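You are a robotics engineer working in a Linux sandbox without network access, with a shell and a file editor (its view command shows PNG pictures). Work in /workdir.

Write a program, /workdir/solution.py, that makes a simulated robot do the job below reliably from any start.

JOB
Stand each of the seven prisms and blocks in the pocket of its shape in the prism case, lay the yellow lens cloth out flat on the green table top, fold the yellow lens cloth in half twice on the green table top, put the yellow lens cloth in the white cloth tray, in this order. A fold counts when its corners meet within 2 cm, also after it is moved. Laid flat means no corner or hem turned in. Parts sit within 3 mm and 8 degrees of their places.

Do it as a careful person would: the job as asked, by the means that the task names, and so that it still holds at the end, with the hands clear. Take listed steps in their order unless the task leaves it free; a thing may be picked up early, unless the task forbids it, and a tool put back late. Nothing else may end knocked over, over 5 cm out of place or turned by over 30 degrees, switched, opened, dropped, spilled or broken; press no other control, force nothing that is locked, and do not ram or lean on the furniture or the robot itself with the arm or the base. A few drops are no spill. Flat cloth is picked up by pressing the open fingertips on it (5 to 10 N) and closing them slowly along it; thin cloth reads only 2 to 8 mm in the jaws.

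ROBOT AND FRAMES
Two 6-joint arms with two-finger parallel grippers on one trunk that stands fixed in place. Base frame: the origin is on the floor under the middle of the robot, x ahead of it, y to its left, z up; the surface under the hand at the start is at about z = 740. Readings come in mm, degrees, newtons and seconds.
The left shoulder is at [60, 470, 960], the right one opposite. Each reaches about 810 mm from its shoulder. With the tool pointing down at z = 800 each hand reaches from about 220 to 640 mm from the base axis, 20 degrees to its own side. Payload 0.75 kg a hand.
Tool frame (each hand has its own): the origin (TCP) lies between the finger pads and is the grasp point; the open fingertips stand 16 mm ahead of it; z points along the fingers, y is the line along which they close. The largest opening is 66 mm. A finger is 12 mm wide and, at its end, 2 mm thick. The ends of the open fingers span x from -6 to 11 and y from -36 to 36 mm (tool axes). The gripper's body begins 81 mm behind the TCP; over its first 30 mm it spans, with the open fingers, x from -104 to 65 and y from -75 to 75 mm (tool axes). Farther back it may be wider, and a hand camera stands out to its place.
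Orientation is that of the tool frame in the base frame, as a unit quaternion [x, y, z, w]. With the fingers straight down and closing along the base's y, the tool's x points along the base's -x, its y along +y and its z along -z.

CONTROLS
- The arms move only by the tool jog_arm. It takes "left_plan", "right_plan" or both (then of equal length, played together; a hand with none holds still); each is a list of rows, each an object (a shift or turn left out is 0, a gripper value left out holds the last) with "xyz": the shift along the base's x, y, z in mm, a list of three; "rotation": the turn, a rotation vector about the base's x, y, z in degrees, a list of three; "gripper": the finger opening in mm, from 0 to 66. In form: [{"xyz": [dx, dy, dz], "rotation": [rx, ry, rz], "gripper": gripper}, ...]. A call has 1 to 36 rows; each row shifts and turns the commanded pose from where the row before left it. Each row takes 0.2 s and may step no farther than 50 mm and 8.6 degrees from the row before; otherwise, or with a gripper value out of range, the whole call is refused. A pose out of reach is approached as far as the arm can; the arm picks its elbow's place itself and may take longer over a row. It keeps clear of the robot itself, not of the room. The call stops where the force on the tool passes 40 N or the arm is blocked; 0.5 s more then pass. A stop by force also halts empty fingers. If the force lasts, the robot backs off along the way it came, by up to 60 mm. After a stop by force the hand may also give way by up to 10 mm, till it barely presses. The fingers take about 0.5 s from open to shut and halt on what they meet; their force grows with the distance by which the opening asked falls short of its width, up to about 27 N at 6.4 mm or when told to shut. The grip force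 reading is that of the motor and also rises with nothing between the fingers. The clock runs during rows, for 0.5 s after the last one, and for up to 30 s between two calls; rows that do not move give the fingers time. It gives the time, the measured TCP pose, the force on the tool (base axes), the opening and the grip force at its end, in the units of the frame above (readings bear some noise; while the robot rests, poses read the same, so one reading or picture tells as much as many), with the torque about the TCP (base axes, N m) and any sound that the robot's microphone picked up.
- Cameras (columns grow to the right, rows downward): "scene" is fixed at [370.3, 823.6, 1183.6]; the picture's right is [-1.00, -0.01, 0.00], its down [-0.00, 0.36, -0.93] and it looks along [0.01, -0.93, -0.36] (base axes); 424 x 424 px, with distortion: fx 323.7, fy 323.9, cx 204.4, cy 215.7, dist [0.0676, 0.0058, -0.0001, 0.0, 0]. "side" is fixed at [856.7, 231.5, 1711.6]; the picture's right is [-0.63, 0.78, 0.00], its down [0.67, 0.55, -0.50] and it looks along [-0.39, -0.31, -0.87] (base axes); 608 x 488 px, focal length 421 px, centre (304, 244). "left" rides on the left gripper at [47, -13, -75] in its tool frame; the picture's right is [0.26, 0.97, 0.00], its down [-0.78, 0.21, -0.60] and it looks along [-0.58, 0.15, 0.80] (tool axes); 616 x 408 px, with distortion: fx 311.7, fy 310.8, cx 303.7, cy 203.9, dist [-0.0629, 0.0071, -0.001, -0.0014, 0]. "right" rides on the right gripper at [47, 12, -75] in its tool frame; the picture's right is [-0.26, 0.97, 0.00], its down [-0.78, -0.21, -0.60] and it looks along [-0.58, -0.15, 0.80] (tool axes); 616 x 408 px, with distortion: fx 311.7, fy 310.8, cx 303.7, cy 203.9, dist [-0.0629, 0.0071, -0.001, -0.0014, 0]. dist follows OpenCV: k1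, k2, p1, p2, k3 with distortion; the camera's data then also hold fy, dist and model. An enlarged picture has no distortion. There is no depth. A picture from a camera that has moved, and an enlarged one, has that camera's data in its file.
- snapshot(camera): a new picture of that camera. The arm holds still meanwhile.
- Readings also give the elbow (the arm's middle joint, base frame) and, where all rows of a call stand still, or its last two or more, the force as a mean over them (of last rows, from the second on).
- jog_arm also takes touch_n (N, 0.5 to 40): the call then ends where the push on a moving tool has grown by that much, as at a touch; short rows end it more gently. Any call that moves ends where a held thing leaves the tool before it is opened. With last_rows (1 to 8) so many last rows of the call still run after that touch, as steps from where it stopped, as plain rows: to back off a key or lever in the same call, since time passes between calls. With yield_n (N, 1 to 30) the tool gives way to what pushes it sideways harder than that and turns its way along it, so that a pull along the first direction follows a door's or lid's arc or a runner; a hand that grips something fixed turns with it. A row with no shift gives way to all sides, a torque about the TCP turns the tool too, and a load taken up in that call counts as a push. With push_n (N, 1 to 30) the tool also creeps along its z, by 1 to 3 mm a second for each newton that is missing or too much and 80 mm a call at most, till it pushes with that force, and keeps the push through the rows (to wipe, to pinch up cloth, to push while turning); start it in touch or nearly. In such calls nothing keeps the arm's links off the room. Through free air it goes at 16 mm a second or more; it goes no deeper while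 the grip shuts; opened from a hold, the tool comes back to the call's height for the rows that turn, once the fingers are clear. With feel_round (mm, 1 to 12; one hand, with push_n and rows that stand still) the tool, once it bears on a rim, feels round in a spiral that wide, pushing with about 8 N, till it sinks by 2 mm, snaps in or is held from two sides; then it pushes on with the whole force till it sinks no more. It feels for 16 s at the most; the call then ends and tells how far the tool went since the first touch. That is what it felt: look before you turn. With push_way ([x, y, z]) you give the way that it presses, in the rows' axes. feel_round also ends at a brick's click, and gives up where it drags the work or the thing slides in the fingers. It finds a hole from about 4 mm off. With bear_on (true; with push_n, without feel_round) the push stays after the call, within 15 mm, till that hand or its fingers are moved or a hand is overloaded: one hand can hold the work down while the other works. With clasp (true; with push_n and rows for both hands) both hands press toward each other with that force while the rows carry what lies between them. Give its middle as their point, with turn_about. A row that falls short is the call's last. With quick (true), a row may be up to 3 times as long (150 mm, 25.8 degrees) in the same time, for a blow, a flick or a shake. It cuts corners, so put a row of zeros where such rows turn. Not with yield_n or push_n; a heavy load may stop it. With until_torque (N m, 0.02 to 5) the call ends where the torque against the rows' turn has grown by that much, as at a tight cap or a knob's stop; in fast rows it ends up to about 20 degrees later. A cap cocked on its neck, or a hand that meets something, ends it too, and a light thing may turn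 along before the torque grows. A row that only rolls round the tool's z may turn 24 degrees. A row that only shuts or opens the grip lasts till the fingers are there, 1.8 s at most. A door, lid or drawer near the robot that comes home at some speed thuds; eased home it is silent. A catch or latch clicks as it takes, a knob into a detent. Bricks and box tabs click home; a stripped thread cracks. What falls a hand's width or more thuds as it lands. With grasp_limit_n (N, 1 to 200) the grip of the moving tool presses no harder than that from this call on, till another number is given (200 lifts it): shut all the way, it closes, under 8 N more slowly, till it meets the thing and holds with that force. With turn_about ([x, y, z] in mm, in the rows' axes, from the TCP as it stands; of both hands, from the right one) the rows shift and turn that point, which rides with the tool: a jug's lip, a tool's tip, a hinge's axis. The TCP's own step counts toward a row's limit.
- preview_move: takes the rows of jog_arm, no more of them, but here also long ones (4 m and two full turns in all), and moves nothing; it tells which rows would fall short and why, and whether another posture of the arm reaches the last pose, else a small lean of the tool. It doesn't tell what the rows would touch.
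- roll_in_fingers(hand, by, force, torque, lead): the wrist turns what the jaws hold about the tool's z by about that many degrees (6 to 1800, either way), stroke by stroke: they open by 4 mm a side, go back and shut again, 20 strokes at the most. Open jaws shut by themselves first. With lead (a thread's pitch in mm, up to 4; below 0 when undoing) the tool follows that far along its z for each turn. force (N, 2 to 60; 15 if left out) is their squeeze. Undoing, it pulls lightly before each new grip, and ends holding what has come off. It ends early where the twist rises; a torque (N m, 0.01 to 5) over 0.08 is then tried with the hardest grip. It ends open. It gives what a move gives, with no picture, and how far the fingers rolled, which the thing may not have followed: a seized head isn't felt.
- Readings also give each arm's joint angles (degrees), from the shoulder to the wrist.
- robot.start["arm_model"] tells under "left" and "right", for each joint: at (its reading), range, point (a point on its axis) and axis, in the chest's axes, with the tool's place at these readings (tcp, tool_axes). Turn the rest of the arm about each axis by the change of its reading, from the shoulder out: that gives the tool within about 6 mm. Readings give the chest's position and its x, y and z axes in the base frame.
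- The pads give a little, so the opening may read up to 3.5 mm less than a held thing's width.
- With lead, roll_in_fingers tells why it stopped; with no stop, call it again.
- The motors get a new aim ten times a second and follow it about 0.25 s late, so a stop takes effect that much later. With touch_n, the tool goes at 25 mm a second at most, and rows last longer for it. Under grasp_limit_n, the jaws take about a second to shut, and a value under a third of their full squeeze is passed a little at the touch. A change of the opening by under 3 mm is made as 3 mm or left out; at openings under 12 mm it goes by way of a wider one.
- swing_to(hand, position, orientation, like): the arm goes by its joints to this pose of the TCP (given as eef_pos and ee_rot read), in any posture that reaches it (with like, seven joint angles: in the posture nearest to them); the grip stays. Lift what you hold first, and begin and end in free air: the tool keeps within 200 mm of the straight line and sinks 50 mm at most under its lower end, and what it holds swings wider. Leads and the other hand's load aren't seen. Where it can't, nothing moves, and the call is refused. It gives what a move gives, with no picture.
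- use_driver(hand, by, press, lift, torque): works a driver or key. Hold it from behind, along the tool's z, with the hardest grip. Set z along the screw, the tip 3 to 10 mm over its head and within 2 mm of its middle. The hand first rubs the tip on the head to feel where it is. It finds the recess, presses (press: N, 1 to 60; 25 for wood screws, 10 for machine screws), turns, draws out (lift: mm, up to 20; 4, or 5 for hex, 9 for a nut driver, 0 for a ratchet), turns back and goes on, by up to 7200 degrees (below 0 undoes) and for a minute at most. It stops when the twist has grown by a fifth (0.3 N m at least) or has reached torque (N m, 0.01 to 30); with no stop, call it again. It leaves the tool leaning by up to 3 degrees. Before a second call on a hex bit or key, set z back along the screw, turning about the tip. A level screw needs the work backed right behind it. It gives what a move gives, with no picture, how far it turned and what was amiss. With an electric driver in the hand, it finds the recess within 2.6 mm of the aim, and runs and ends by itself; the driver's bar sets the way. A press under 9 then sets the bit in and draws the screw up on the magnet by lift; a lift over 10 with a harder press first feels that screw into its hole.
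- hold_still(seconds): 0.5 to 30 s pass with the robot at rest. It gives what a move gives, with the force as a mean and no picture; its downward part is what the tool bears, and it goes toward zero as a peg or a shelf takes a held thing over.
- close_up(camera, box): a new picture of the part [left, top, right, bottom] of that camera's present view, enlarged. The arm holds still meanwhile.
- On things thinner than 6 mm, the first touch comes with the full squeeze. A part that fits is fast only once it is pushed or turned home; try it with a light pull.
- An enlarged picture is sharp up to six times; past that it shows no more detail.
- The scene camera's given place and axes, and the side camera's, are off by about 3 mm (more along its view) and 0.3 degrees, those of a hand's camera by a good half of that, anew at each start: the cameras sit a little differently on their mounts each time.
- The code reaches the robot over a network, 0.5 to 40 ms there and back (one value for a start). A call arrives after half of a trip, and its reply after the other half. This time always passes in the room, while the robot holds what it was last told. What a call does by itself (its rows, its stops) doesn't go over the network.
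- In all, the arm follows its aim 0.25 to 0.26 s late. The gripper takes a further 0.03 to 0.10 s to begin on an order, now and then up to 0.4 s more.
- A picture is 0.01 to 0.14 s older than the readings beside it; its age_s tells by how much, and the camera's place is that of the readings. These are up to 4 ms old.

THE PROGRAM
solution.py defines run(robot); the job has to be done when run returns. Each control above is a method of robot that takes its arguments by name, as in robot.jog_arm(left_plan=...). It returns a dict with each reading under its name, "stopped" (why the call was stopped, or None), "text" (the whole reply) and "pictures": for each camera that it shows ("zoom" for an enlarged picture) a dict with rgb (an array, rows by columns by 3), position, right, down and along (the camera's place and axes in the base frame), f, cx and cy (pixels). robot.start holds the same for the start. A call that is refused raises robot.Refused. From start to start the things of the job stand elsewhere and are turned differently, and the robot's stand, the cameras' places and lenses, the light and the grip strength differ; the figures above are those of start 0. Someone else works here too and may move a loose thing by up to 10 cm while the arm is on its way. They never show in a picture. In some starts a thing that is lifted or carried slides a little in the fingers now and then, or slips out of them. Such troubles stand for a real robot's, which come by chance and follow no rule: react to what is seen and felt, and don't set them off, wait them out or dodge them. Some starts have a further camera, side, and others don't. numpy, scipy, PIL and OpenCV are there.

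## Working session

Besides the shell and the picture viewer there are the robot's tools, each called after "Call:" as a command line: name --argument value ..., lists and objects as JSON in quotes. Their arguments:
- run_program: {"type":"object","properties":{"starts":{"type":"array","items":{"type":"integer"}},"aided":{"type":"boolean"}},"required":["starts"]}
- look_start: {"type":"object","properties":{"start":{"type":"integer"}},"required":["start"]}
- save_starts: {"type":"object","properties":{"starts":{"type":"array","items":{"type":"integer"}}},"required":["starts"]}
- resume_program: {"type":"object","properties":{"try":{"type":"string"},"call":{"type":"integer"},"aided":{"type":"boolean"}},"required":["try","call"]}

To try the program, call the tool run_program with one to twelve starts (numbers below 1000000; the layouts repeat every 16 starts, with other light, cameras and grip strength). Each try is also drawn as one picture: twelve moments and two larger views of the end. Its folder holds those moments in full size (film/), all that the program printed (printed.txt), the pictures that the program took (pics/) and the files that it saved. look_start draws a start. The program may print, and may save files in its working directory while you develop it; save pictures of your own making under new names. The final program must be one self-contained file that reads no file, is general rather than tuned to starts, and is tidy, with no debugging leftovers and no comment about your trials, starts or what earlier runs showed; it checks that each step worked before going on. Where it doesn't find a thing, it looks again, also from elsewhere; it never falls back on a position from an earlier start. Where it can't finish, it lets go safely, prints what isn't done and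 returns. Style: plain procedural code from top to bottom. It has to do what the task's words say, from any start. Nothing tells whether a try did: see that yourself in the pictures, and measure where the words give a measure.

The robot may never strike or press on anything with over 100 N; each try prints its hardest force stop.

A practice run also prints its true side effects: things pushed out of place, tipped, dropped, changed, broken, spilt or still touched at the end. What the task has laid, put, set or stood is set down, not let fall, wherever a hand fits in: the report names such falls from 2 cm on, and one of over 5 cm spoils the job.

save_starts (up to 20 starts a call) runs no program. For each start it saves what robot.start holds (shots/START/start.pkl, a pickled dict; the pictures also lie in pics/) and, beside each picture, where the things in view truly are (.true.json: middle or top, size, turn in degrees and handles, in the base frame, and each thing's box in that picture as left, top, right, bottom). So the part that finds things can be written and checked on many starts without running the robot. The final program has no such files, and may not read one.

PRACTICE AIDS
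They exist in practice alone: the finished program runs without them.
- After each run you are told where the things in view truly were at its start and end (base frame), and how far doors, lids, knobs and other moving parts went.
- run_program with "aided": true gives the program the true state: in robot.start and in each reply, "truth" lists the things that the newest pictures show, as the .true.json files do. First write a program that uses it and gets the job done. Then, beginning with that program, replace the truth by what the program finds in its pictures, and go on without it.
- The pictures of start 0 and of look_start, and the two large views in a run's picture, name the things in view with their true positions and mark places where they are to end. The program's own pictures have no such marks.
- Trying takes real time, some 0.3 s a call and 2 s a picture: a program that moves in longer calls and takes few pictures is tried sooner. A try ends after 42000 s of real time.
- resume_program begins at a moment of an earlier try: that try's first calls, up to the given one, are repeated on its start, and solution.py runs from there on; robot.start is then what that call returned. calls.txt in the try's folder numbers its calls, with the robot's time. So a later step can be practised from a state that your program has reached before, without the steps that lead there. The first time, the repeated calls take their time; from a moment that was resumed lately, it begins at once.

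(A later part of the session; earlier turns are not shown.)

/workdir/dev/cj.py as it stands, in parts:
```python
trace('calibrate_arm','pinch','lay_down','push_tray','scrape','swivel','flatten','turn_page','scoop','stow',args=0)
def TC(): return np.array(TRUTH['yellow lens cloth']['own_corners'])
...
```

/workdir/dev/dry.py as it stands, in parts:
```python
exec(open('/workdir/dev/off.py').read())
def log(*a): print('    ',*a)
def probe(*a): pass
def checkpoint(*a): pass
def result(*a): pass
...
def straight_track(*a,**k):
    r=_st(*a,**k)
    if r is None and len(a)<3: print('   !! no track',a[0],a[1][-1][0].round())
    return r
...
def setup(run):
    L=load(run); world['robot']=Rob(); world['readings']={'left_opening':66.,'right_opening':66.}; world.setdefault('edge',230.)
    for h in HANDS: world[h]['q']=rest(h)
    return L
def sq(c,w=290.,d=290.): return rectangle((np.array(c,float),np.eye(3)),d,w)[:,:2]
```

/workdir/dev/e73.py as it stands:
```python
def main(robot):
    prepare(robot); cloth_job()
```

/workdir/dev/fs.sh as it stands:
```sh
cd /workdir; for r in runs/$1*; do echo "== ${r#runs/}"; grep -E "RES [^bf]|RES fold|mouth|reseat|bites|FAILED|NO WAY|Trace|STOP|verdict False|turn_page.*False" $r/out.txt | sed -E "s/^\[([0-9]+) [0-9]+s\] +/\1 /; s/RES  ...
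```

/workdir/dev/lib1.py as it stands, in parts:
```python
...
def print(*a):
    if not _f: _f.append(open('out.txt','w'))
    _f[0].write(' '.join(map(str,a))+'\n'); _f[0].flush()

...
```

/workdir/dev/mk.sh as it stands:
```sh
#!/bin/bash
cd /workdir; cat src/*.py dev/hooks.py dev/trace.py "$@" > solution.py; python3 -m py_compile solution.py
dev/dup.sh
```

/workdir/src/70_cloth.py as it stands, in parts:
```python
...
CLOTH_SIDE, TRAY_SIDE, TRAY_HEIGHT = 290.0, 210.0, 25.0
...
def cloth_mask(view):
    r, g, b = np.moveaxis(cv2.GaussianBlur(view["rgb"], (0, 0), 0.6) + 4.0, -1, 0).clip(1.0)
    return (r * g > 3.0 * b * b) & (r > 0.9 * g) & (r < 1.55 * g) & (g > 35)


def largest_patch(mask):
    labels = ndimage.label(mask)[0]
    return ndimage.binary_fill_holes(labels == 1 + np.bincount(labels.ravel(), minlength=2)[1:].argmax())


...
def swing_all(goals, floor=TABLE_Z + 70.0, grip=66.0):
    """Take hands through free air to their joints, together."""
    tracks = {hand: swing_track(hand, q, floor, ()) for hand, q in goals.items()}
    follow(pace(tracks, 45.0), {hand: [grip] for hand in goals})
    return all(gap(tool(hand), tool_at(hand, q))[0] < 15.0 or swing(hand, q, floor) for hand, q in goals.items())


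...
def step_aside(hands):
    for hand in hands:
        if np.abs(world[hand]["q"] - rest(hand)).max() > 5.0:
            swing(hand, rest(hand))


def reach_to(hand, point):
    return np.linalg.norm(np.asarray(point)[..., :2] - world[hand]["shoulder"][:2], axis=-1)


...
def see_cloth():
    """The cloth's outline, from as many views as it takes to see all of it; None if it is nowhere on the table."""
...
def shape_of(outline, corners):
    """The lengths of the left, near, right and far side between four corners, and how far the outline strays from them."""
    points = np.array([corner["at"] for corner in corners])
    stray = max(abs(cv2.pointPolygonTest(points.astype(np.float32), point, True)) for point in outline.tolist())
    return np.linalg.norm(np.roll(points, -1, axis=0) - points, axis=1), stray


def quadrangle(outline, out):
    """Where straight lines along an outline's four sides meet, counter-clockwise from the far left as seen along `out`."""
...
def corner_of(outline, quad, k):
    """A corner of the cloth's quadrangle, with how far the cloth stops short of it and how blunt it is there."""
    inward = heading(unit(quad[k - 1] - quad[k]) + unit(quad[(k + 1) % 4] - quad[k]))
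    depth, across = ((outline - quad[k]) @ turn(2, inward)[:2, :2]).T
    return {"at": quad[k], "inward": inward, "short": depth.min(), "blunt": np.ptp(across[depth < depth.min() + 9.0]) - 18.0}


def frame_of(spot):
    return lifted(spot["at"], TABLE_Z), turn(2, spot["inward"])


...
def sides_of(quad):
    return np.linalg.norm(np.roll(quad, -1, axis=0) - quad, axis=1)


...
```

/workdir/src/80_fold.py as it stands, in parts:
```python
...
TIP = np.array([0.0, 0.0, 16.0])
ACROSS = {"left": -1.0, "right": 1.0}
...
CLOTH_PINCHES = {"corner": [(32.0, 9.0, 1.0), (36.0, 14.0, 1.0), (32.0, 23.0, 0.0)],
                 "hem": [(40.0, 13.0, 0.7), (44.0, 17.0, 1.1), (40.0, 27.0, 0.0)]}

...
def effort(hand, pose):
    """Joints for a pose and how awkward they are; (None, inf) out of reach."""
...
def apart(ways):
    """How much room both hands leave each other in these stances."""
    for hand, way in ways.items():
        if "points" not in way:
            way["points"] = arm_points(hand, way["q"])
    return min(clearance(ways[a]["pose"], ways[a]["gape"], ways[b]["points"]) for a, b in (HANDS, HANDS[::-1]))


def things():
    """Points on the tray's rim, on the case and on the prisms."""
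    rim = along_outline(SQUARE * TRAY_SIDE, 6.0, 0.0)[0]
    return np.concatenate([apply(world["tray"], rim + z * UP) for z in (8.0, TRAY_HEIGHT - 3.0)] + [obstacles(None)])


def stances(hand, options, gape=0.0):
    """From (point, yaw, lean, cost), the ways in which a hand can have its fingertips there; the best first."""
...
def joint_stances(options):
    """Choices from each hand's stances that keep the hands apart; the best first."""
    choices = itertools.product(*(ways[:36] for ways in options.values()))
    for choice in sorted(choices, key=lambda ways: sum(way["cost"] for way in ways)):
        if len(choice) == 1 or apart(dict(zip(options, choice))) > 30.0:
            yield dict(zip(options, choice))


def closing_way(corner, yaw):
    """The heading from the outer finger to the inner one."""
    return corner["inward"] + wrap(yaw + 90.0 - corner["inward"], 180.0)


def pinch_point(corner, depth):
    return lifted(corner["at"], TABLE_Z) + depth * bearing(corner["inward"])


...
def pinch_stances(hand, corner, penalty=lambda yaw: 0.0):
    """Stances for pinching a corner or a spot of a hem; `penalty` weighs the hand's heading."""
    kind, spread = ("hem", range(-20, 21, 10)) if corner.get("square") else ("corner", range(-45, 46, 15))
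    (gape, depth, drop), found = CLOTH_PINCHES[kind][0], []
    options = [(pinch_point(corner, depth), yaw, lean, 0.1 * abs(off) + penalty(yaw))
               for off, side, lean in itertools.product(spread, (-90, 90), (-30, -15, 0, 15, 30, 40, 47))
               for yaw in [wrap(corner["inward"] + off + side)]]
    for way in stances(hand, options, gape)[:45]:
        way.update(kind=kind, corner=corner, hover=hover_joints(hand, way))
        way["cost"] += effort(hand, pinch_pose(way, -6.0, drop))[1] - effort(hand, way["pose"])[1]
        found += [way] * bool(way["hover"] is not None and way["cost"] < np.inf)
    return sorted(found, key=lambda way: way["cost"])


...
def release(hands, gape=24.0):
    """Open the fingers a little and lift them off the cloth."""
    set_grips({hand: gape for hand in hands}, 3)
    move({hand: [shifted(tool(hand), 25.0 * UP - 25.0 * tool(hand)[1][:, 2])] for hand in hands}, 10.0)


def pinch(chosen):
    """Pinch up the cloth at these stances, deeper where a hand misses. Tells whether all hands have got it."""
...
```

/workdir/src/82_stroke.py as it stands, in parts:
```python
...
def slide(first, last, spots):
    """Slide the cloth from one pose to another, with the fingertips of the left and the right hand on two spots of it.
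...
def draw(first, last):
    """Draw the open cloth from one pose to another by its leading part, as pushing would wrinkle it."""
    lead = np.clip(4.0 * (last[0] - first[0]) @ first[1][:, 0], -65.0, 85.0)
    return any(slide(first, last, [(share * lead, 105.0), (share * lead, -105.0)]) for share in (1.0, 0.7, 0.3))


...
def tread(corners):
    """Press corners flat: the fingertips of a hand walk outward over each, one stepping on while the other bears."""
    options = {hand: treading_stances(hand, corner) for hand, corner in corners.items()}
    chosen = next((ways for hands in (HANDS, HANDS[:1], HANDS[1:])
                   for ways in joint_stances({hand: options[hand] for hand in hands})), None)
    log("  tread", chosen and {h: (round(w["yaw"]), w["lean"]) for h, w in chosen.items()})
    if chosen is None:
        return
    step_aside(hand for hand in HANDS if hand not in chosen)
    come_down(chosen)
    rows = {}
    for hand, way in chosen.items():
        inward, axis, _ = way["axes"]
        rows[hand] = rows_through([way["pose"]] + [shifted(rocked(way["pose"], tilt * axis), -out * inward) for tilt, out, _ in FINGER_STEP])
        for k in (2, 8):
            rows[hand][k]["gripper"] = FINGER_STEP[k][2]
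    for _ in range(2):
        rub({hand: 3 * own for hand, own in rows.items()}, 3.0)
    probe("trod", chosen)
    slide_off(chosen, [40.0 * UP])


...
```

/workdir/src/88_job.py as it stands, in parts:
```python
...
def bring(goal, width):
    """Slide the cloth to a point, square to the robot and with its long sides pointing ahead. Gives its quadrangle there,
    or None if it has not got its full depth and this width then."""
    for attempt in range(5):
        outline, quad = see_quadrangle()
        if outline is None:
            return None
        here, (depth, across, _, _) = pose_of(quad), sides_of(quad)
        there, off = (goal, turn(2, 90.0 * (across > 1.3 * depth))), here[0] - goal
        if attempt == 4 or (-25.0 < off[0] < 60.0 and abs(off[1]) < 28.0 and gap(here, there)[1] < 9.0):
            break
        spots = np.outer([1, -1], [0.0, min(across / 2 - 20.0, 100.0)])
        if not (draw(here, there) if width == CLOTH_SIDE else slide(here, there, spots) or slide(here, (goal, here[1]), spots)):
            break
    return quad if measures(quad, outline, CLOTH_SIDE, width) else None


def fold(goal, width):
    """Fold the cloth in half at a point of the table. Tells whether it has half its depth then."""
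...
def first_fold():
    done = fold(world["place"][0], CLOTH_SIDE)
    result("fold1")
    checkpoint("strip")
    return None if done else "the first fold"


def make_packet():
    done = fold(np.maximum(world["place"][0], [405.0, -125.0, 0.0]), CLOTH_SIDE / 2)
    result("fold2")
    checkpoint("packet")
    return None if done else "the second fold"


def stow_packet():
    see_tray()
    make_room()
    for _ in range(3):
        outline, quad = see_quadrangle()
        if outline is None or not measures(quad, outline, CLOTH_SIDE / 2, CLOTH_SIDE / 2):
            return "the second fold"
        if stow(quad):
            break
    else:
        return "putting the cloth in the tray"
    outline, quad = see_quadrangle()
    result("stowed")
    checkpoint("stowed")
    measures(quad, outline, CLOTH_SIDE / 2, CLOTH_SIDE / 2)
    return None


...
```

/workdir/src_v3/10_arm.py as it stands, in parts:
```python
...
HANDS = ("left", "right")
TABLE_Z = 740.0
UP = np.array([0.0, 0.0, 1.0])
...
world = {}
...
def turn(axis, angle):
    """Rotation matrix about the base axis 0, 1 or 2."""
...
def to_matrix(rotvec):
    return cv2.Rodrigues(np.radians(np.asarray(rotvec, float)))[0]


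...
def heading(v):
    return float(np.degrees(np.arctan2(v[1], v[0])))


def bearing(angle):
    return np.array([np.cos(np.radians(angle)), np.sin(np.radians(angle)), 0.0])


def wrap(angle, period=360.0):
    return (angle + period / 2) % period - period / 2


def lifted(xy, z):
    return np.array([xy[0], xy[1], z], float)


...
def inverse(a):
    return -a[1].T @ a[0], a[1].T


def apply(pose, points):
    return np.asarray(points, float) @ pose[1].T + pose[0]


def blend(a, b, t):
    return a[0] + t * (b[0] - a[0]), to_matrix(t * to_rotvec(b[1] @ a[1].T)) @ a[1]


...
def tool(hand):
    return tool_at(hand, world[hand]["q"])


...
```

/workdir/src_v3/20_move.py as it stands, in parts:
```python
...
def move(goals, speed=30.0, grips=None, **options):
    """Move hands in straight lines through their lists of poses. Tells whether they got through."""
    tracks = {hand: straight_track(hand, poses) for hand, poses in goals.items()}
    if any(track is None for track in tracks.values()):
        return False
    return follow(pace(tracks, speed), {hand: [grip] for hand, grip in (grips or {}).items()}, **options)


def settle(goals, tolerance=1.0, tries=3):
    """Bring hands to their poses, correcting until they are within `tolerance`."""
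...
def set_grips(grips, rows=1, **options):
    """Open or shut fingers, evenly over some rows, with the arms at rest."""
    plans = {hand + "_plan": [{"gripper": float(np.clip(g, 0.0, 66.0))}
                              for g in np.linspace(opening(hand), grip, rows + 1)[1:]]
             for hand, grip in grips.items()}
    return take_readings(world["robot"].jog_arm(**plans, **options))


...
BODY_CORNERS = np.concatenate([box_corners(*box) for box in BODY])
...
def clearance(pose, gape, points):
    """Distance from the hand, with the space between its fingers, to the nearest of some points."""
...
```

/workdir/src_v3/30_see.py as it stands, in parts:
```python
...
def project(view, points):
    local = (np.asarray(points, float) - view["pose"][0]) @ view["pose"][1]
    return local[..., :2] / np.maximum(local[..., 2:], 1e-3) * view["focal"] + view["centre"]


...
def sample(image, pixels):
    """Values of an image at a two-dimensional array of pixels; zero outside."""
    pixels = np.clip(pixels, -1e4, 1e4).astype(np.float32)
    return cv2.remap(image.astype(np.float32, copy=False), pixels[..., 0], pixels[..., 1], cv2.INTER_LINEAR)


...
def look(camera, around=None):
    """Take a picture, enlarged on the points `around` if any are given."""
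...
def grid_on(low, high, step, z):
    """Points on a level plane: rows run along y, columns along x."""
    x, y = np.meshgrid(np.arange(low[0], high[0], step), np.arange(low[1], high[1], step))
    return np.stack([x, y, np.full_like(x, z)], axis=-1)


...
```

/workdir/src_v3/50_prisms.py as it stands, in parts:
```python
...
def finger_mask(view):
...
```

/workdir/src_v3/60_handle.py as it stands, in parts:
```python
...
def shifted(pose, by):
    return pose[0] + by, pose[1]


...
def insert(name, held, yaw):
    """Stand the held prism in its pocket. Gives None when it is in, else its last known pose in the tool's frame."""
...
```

```bash
cd /workdir && rm -rf src_v4 && cp -r src src_v4 && cat > src/87_folds.py <<'EOF'


# ---------------------------------------------------------------- folding the cloth

# The way of a corner that is folded over: its advance and its height, as shares of the whole distance.
ARCH = [(0.03, 0.10), (0.14, 0.22), (0.28, 0.35), (0.42, 0.43), (0.56, 0.43), (0.70, 0.38), (0.82, 0.30), (0.92, 0.19),
        (0.98, 0.08), (1.0, 0.0)]


def see_corners():
    """The cloth's outline and its four corners, counter-clockwise from the far left; two times None if it is not seen."""
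    outline = see_cloth()
    if outline is None:
        return None, None
    quad = quadrangle(outline, 0.0)
    return outline, [corner_of(outline, quad, k) for k in range(4)]


def see_quadrangle():
    """The cloth's outline and its quadrangle, seen from above; two times None if there is none."""
    outline = see_cloth()
    return outline, None if outline is None else quadrangle(outline, 0.0)


def measures(quad, outline, depth, length):
    """Tells whether the cloth is a rectangle of about this depth, ahead of the robot, and this length."""
    excess = sides_of(quad) - [depth, length, depth, length]
    stray = shape_of(outline, [{"at": corner} for corner in quad])[1]
    log("MEASURES", sides_of(quad).round(), round(stray))
    return excess.min() > -22.0 and excess.max() < 18.0 and stray < 18.0


def find_tip(hand, corner, within):
    """The outermost point of the cloth near a corner, as a hand's camera shows it; None if no cloth lies there."""
    view, frame = look(hand), frame_of(corner)
    grid = grid_on((-within, -within), (within, within), 0.5, 2.0)
    yellow = sample(cloth_mask(view) & ~finger_mask(view), project(view, apply(frame, grid))) > 0.5
    points = grid[largest_patch(yellow) & yellow]
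    if len(points) < 120:
        return None
    foremost = points[points[:, 0] < points[:, 0].min() + 5.0]
    return dict(corner, at=apply(frame, [foremost[:, 0].min(), (foremost[:, 1].min() + foremost[:, 1].max()) / 2, 0.0])[:2])


def convey(ways, speed=14.0):
    """Lead hands that hold the cloth through poses, going on where a wrinkle gives in the jaws. Tells whether they
    got through with it."""
    for _ in range(3):
        through = move(ways, speed)
        if through or not all(map(has_cloth, ways)):
            break
        ways = {hand: way[-1:] for hand, way in ways.items()}
    return through and all(map(has_cloth, ways))


def bite_of(way):
    """Where the fingertips hold the cloth, in the frame of the pinched corner."""
    return apply(inverse(frame_of(way["corner"])), way.get("touch", pinch_point(way["corner"], 25.0)))


def arch(way, target, tilt, upright, pull):
    """Poses that carry a pinched corner over and set it on another corner. On the way they draw the cloth by `pull`,
    and the hand tilts outward and takes back `upright` of its lean."""
    corner, bite = way["corner"], bite_of(way)
    off = closing_way(corner, way["yaw"]) - corner["inward"]
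    first, last = apply(frame_of(corner), bite) + pull, apply(frame_of(target), bite * [1, -1, 1]) + pull
    spin, poses = wrap(target["inward"] - corner["inward"] + 180.0) - 2 * off, []
    for t, (x, z) in zip(np.linspace(0.0, 1.0, len(ARCH)), ARCH):
        R = to_matrix(t * tilt * bearing(target["inward"] - off - 90.0)) @ turn(2, t * spin) @ way["pose"][1] @ turn(1, t * upright)
        poses.append((first + x * (last - first) + (z * np.linalg.norm(last - first) + 8.0 + 6.0 * abs(R[2, 0])) * UP - R @ TIP, R))
    return poses


def corner_stances(hand, corner, facing):
    """Stances for pinching a corner along its bisector, at best with the camera looking toward the heading `facing`."""
    return pinch_stances(hand, corner, lambda yaw: 0.5 * abs(closing_way(corner, yaw) - corner["inward"])
                         + 25.0 * (abs(wrap(yaw - facing)) > 90.0))


def folding_stances(hand, corner, target, pull):
    """Stances on a corner from which a hand can set it on another one, each with the stance in which it lands."""
    found, points = [], things()
    for way in corner_stances(hand, corner, 90.0 * ACROSS[hand])[:12]:
        turns = itertools.product((30, 15, 0), np.array([0.0, 0.5, 1.0]) * way["lean"])
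        for cost, tilt, upright in sorted((0.2 * abs(upright) - 0.3 * tilt, tilt, upright) for tilt, upright in turns):
            poses = arch(way, target, tilt, upright, pull)
            track = straight_track(hand, poses + [shifted(poses[-1], 45.0 * UP - 20.0 * bearing(target["inward"]))], way["q"], 1)
            if track is not None and apply(poses[-1], BODY_CORNERS)[:, 2].min() > TABLE_Z + 14.0 and clearance(poses[-1], 24.0, points) > 8.0:
                found.append(dict(way, cost=way["cost"] + cost + min(effort(hand, poses[-1])[1], 60.0), turn=(tilt, upright),
                                  end={"q": track[-2], "pose": poses[-1], "gape": 24.0}))
                break
    return sorted(found, key=lambda way: way["cost"])


def let_go(corners):
    """Open the fingers on corners that have been set down, and lift them off outward, clear of the layers below."""
    move({hand: [shifted(tool(hand), 8.0 * abs(tool(hand)[1][2, 1]) * UP)] for hand in corners}, 2.0)
    set_grips({hand: 16.0 for hand in corners}, 3)
    move({hand: [shifted(tool(hand), z * UP - out * bearing(corner["inward"])) for out, z in ((10, 6), (18, 20), (20, 45))]
          for hand, corner in corners.items()}, 6.0)


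def left_lying(hand, corner):
    """Raise a pinched corner and look under it. Gives the corner of a layer that has stayed on the table, or None."""
    convey({hand: [shifted(tool(hand), 50.0 * UP + 28.0 * bearing(corner["inward"]))]}, 10.0)
    probe("under", [hand])
    return find_tip(hand, corner, 38.0)


def take_all_layers(chosen, hand):
    """Pinch the cloth at these stances. Where the given hand misses a layer, it lays what it has got on that layer's
    corner, and the hands let go. Tells whether they hold all layers."""
    if not pinch(chosen):
        return False
    pose, corner = tool(hand), chosen[hand]["corner"]
    lying = left_lying(hand, corner)
    log("  lying", lying and apply(inverse(frame_of(corner)), lifted(lying["at"], TABLE_Z)).round())
    if lying is None:
        return True
    convey({hand: [shifted(pose, lifted(lying["at"] - corner["at"], z)) for z in (20.0, 7.0)]}, 8.0)
    release(chosen)
    tread({hand: lying})
    return False


def fold_over(corners, plies):
    """Lay the cloth's near corners on its far ones and press them flat. Tells whether the hands got through."""
    far, near = dict(zip(HANDS, corners[0::3])), {hand: dict(corner, plies=plies) for hand, corner in zip(HANDS, corners[1:3])}
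    excess = max(1.5 * (reach_to(hand, corner["at"]) - 640.0) for hand, corner in far.items())
    pull = -np.clip(excess, 0.0, max(min(corner["at"][0] for corner in corners) - 200.0, 0.0)) * bearing(0.0)
    options = {hand: folding_stances(hand, near[hand], far[hand], pull) for hand in HANDS}
    chosen = next((ways for ways in joint_stances(options) if apart({hand: way["end"] for hand, way in ways.items()}) > 15.0), None)
    log(" fold", pull[0], chosen and {h[0]: (round(w["yaw"]), w["lean"], w["turn"], round(w["cost"])) for h, w in chosen.items()}, {h[0]: len(o) for h, o in options.items()})
    if chosen is None or not (pinch(chosen) if plies == 1 else take_all_layers(chosen, "right")):
        return False

    def ways(part):
        return {hand: arch(way, far[hand], *way["turn"], pull)[part] for hand, way in chosen.items()}

    if not convey(ways(slice(0, 7))):
        return False
    probe("look", [])
    seen = {hand: find_tip(hand, dict(corner, at=corner["at"] + pull[:2]), 35.0) for hand, corner in far.items()}
    log("  seen", {h[0]: c and (c["at"] - far[h]["at"] - pull[:2]).round() for h, c in seen.items()})
    far.update({hand: dict(corner, at=corner["at"] - pull[:2]) for hand, corner in seen.items() if corner})
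    targets = {hand: dict(corner, at=corner["at"] + pull[:2]) for hand, corner in far.items()}
    rel("seen", targets)
    if not convey(ways(slice(7, None)), 10.0):
        return False
    settle(ways(-1), 1.5, 2)
    probe("landed", HANDS)
    rel("landed", targets)
    let_go(targets)
    probe("let go", HANDS)
    rel("let go", targets)
    tread(targets)
    rel("trod", targets)
    world["cloth"] = lifted(np.mean([corner["at"] for corner in targets.values()], axis=0) - [CLOTH_SIDE / 4, 0.0], TABLE_Z)
    return True


def stow(corner):
    """Lift the packet by its four corners, carry it hanging to the tray and trail it down there. Tells whether the hand
    got through."""
    tray, corner = world["tray"], dict(corner, plies=4)
    spin = wrap(heading(tray[1][:, 0]) + 45.0 - corner["inward"], 90.0)
    target = {"at": tray[0][:2] - 0.36 * CLOTH_SIDE * bearing(corner["inward"] + spin)[:2], "inward": corner["inward"] + spin}

    def poses(way):
        rise = [apply(frame_of(corner), [30.0 + x, 0.0, z]) for x, z in ((40, 60), (85, 120), (125, 175), (130, 230))]
        sink = [apply(frame_of(target), [30.0 + x, 0.0, z + 11.0]) for x, z in (
            (185, 220), (185, 170), (150, 150), (100, 115), (50, 70), (15, 30), (0, 0))]
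        return [(point - R @ TIP, R) for points, R in ((rise, way["pose"][1]), (sink, turn(2, spin) @ way["pose"][1])) for point in points]

    way = next((way for way in corner_stances("right", corner, 0.0) if straight_track("right", poses(way), way["q"], 2) is not None), None)
    step_aside(["left"])
    log(" stow", way and (round(way["yaw"]), way["lean"], round(way["cost"])))
    if way is None or not take_all_layers({"right": way}, "right"):
        return False
    world["cloth"] = tray[0]
    for part in (slice(0, 2), slice(2, 5), slice(5, 8), slice(8, None)):
        if not convey({"right": poses(way)[part]}):
            return False
        probe("down", ["right"])
    rel("landed", {"right": target})
    release(["right"])
    probe("let go", ["right"])
    rel("let go", {"right": target})
    return True
EOF
python3 - <<'EOF'
import sys; sys.path.insert(0,'/workdir/dev'); from ed import F
f=F('src/70_cloth.py'); f.rep('''return {"at": quad[k], "inward": inward, "short": depth.min(), "blunt"''','''return {"at": quad[k], "inward": inward, "angle": 90.0, "short": depth.min(), "blunt"''')
f=F('src/80_fold.py')
f.rep('''                 "hem": [''','''                 "layers": [(40.0, 13.0, 1.5), (42.0, 15.0, 2.0), (46.0, 17.0, 1.0)],
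                 "hem": [''')
f.rep('''    kind, spread = ("hem", range(-20, 21, 10)) if corner.get("square") else ("corner", range(-45, 46, 15))
''','''    kind = "hem" if corner.get("square") else "layers" if corner.get("plies", 1) > 1 else "corner"
    spread = range(-20, 21, 10) if kind == "hem" else range(-45, 46, 15)
''')
f=F('src/82_stroke.py')
f.rep('''    chosen = next((ways for hands in (HANDS, HANDS[:1], HANDS[1:])
''','''    chosen = next((ways for hands in [corners] + [[hand] for hand in corners]
''')
f=F('src/88_job.py')
f.rep('''turn(2, 90.0 * (across > 1.3 * depth))''','''turn(2, -90.0 * (across > 1.3 * depth))''')
f.rep('''np.outer([1, -1], [0.0, min(across / 2 - 20.0, 100.0)])''','''np.outer([1, -1], [-40.0, 90.0] if across > 1.3 * depth else [0.0, across / 2 - 20.0])''')
f.set('fold','''def fold(goal, plies):
    """Fold the cloth in half at a point of the table. Tells whether it has half its depth then."""
    for attempt in range(4):
        quad = bring(goal, CLOTH_SIDE / plies)
        result("brought")
        checkpoint("brought%d" % plies)
        if quad is None:
            return False
        if fold_over([corner_of(quad, quad, k) for k in range(4)], plies):
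            break
        if any(map(has_cloth, HANDS)):
            return False
    outline, quad = see_quadrangle()
    return outline is not None and measures(quad, outline, CLOTH_SIDE / 2, CLOTH_SIDE / plies)
''')
f.rep('fold(world["place"][0], CLOTH_SIDE)','fold(world["place"][0], 1)')
f.rep('[405.0, -125.0, 0.0]), CLOTH_SIDE / 2)','[395.0, -120.0, 0.0]), 2)')
f.rep('if stow(quad):','if stow(corner_of(outline, quad, 3)):')
EOF
cat >> dev/cj.py <<'EOF'

def rel(tag,targets):
    if not TRUTH: return
    T=TC(); s=''
    for h,t in targets.items():
        s+=' |%s'%h[0]
        for a in range(4):
            d=turn(2,-t['inward'])@(T[a]-lifted(t['at'],741))
            if np.linalg.norm(d)<70: s+=' %d:%+d %+d z%d'%(a,*d.round())
    log('  REL',tag,s)
EOF
sed -i "s/'turn_page','scoop','stow'/'fold_over','stow'/" dev/cj.py
cat > /tmp/t.py <<'EOF'
exec(open('/workdir/dev/dry.py').read())
def rel(*a): pass
def find_tip(*a): return None
def inspect(ch):
    swing_all({hand: way["hover"] for hand, way in ch.items()}, TABLE_Z + 65.0); return {h:w['corner'] for h,w in ch.items()}
def take_readings(r,c=None): return {'stopped':None}
def cs(q): return [corner_of(q,q,k) for k in range(4)]
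for run in ('097_start32','097_start35','097_start46','097_start34','097_start47'):
    setup(run); p=world['place'][0]; print(run,p,world['tray'][0].round(),round(heading(world['tray'][1][:,0])))
    print(fold_over(cs(sq(p)),1)); g=np.maximum(p,[395.0, -120.0, 0.0])
    print('slide',slide((world['cloth'],np.eye(3)),(g,turn(2,-90)),np.outer([1,-1],[-40.,90.])))
    print(fold_over(cs(sq(g,145.)),2)); print(stow(cs(sq(world['cloth'],145.,145.))[3]))
EOF
python3 /tmp/t.py 2>&1 | sed -E "s/np.float64//g; s/\.0+\b//g; s/'//g; s/, /,/g; s/ +/ /g" | grep -v lying | cut -c1-160 | head -70
```

```text
097_start32 [ 390. -185. 740.] [ 392. -604. 743.] 6
 fold -45 {l: (-135,30,(30,(0)),9),r: (135,30,(30,(0)),22)} {l: 10,r: 12}
 seen {l: None,r: None}
 tread {left: (-45,30),right: (45,0)}
True
 NO SLIDE [ 417.5 -185. 740. ] [ 395. -120. 740.] [-40. 90. 0.] {left: 0,right: 20}
slide False
 fold -50 {l: (-135,30,(30,(0)),11),r: (135,40,(30,(0)),28)} {l: 7,r: 12}
 seen {l: None,r: None}
 tread {left: (-57,30),right: (261,-15)}
True
 stow (45,0,4)
True
097_start35 [420. 0. 740.] [ 360. -422. 743.] -14
 fold -0 {l: (-135,15,(30,(0)),9),r: (135,15,(30,(0)),7)} {l: 9,r: 8}
 seen {l: None,r: None}
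 tread {left: (-45,15),right: (45,15)}
True
slide True
 fold -4.012610135365378 {l: (-135,30,(30,(0)),9),r: (135,40,(30,(0)),25)} {l: 7,r: 7}
 seen {l: None,r: None}
 tread {left: (-81,40),right: (33,30)}
True
 stow (45,30,16)
True
097_start46 [ 420. -110. 740.] [ 346. -532. 743.] -14
 fold -39.78122606898353 {l: (-150,15,(30,(0)),9),r: (135,0,(30,(0)),11)} {l: 8,r: 12}
 seen {l: None,r: None}
 tread {left: (-57,15),right: (45,0)}
True
slide True
 fold -75 {l: (-135,30,(30,(0)),8),r: (135,40,(30,(0)),27)} {l: 6,r: 12}
 seen {l: None,r: None}
 tread {left: (-57,30),right: (261,-15)}
True
 stow (45,0,4)
True
097_start34 [ 390. -150. 740.] [ 384. -574. 743.] 10
 fold -45 {l: (-150,15,(30,(0)),6),r: (135,30,(30,(0)),22)} {l: 12,r: 12}
 seen {l: None,r: None}
 tread {left: (-33,30),right: (45,0)}
True
 NO SLIDE [ 417.5 -150. 740. ] [ 395. -120. 740.] [-40. 90. 0.] {left: 0,right: 20}
slide False
 fold -50 {l: (-135,30,(30,(0)),8),r: (135,40,(30,(0)),28)} {l: 9,r: 12}
 seen {l: None,r: None}
 tread {left: (-57,30),right: (261,-15)}
True
 stow (45,0,4)
True
097_start47 [ 390. -185. 740.] [ 404. -424. 743.] -6
 fold -45 None {l: 10,r: 0}
False
 NO SLIDE [ 389.91 -601.96 741.5 ] [ 395. -120. 740.] [-40. 90. 0.] {left: 0,right: 18}
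slide False
 fold -50 {l: (-135,30,(30,(0)),11),r: (135,40,(30,(0)),30)} {l: 9,r: 12}
 seen {l: None,r: None}
 tread {left: (-57,30),right: (261,-15)}
True
 stow (45,0,4)
True
```

```bash
cd /workdir && python3 - <<'EOF'
import sys; sys.path.insert(0,'/workdir/dev'); from ed import F
f=F('src/88_job.py')
f.rep('''        spots = np.outer([1, -1], [-40.0, 90.0] if across > 1.3 * depth else [0.0, across / 2 - 20.0])
        if not (draw(here, there) if width == CLOTH_SIDE else slide(here, there, spots) or slide(here, (goal, here[1]), spots)):
''','''        spots = [(-40.0, 90.0), (-48.0, 72.0), (-50.0, 55.0)] if across > 1.3 * depth else [(0.0, across / 2 - 20.0)]
        slides = (slide(here, last, np.outer([1, -1], spot)) for last in (there, (goal, here[1])) for spot in spots)
        if not (draw(here, there) if width == CLOTH_SIDE else any(slides)):
''')
EOF
cat > /tmp/t2.py <<'EOF'
exec(open('/workdir/dev/dry.py').read())
def log(*a): pass
for run in ('097_start32','097_start46','097_start34'):
    setup(run); p=world['place'][0]; g=np.maximum(p,[395.0, -120.0, 0.0])
    print([slide((p+[28,0,0],np.eye(3)),(g,turn(2,-90)),np.outer([1,-1],s)) for s in [(-40.0, 90.0), (-48.0, 72.0), (-50.0, 55.0)]])
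EOF
python3 /tmp/t2.py | head; dev/mk.sh dev/cj.py dev/e73.py
```

```text
[False, False, False]
[True, True, False]
[False, False, False]
let_go
```

```bash
cd /workdir && sed -i 's/let_go(/leave_corners(/' src/87_folds.py && cat > /tmp/t2.py <<'EOF'
exec(open('/workdir/dev/dry.py').read())
def log(*a): pass
for run in ('097_start32','097_start46','097_start34'):
    setup(run); p=world['place'][0]; g=np.maximum(p,[395.0, -120.0, 0.0]); a=(p+[28,0,0],np.eye(3)); b=(g,turn(2,-90)); m=blend(a,b,.5)
    print([[slide(u,v,np.outer([1,-1],s)) for s in [(-40.0, 90.0), (-48.0, 72.0), (-50.0, 55.0)]] for u,v in((a,m),(m,b))])
EOF
python3 /tmp/t2.py | head
```

```text
[[True, True, True], [True, True, True]]
[[True, True, True], [True, True, True]]
[[True, True, True], [True, True, True]]
```

```bash
cd /workdir && python3 - <<'EOF'
import sys; sys.path.insert(0,'/workdir/dev'); from ed import F
f=F('src/88_job.py')
f.rep('''        spots = [(-40.0, 90.0), (-48.0, 72.0), (-50.0, 55.0)] if across > 1.3 * depth else [(0.0, across / 2 - 20.0)]
        slides = (slide(here, last, np.outer([1, -1], spot)) for last in (there, (goal, here[1])) for spot in spots)
        if not (draw(here, there) if width == CLOTH_SIDE else any(slides)):
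            break
''','''        if width == CLOTH_SIDE:
            draw(here, there)
        else:
            spots, halfway = np.outer([1, -1], (-40.0, 90.0) if across > depth else (0.0, 52.0)), blend(here, there, 0.5)
            if not slide(here, there, spots) and slide(here, halfway, spots):
                slide(halfway, there, spots)
''')
EOF
dev/mk.sh dev/cj.py dev/e73.py; cat > dev/fr.sh <<'EOF'
cd /workdir; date; for r in runs/$1*; do echo "== ${r#runs/}"; (grep -q "CHECKPOINT flat" $r/out.txt && sed -n '/CHECKPOINT flat/,$p' $r/out.txt || cat $r/out.txt) | grep -E "${2:-REL|PINCH|lying|FAILED|Trace|STOP|RES [es]| fold |verdict False}" | sed -E "s/^\[([0-9]+) [0-9]+s\] +/\1 /; s/RE[LS] //; s/'//g; s/\.0+\b//g; s/np.float64//g; s/array//g; s/([0-9]\.[0-9])[0-9]+/\1/g; s/PINCH (.) ([a-z])[a-z]+ ([0-9]+) off .* open /P\1\2\3 /; s/([0-9])\.([] ,])/\1\2/g; s/ +/ /g; s/\[ /[/g; s/(max [0-9]+) .*/\1/; s/, /,/g" | cut -c1-150; done
EOF
chmod +x dev/fr.sh
```

```text
(no output)
```

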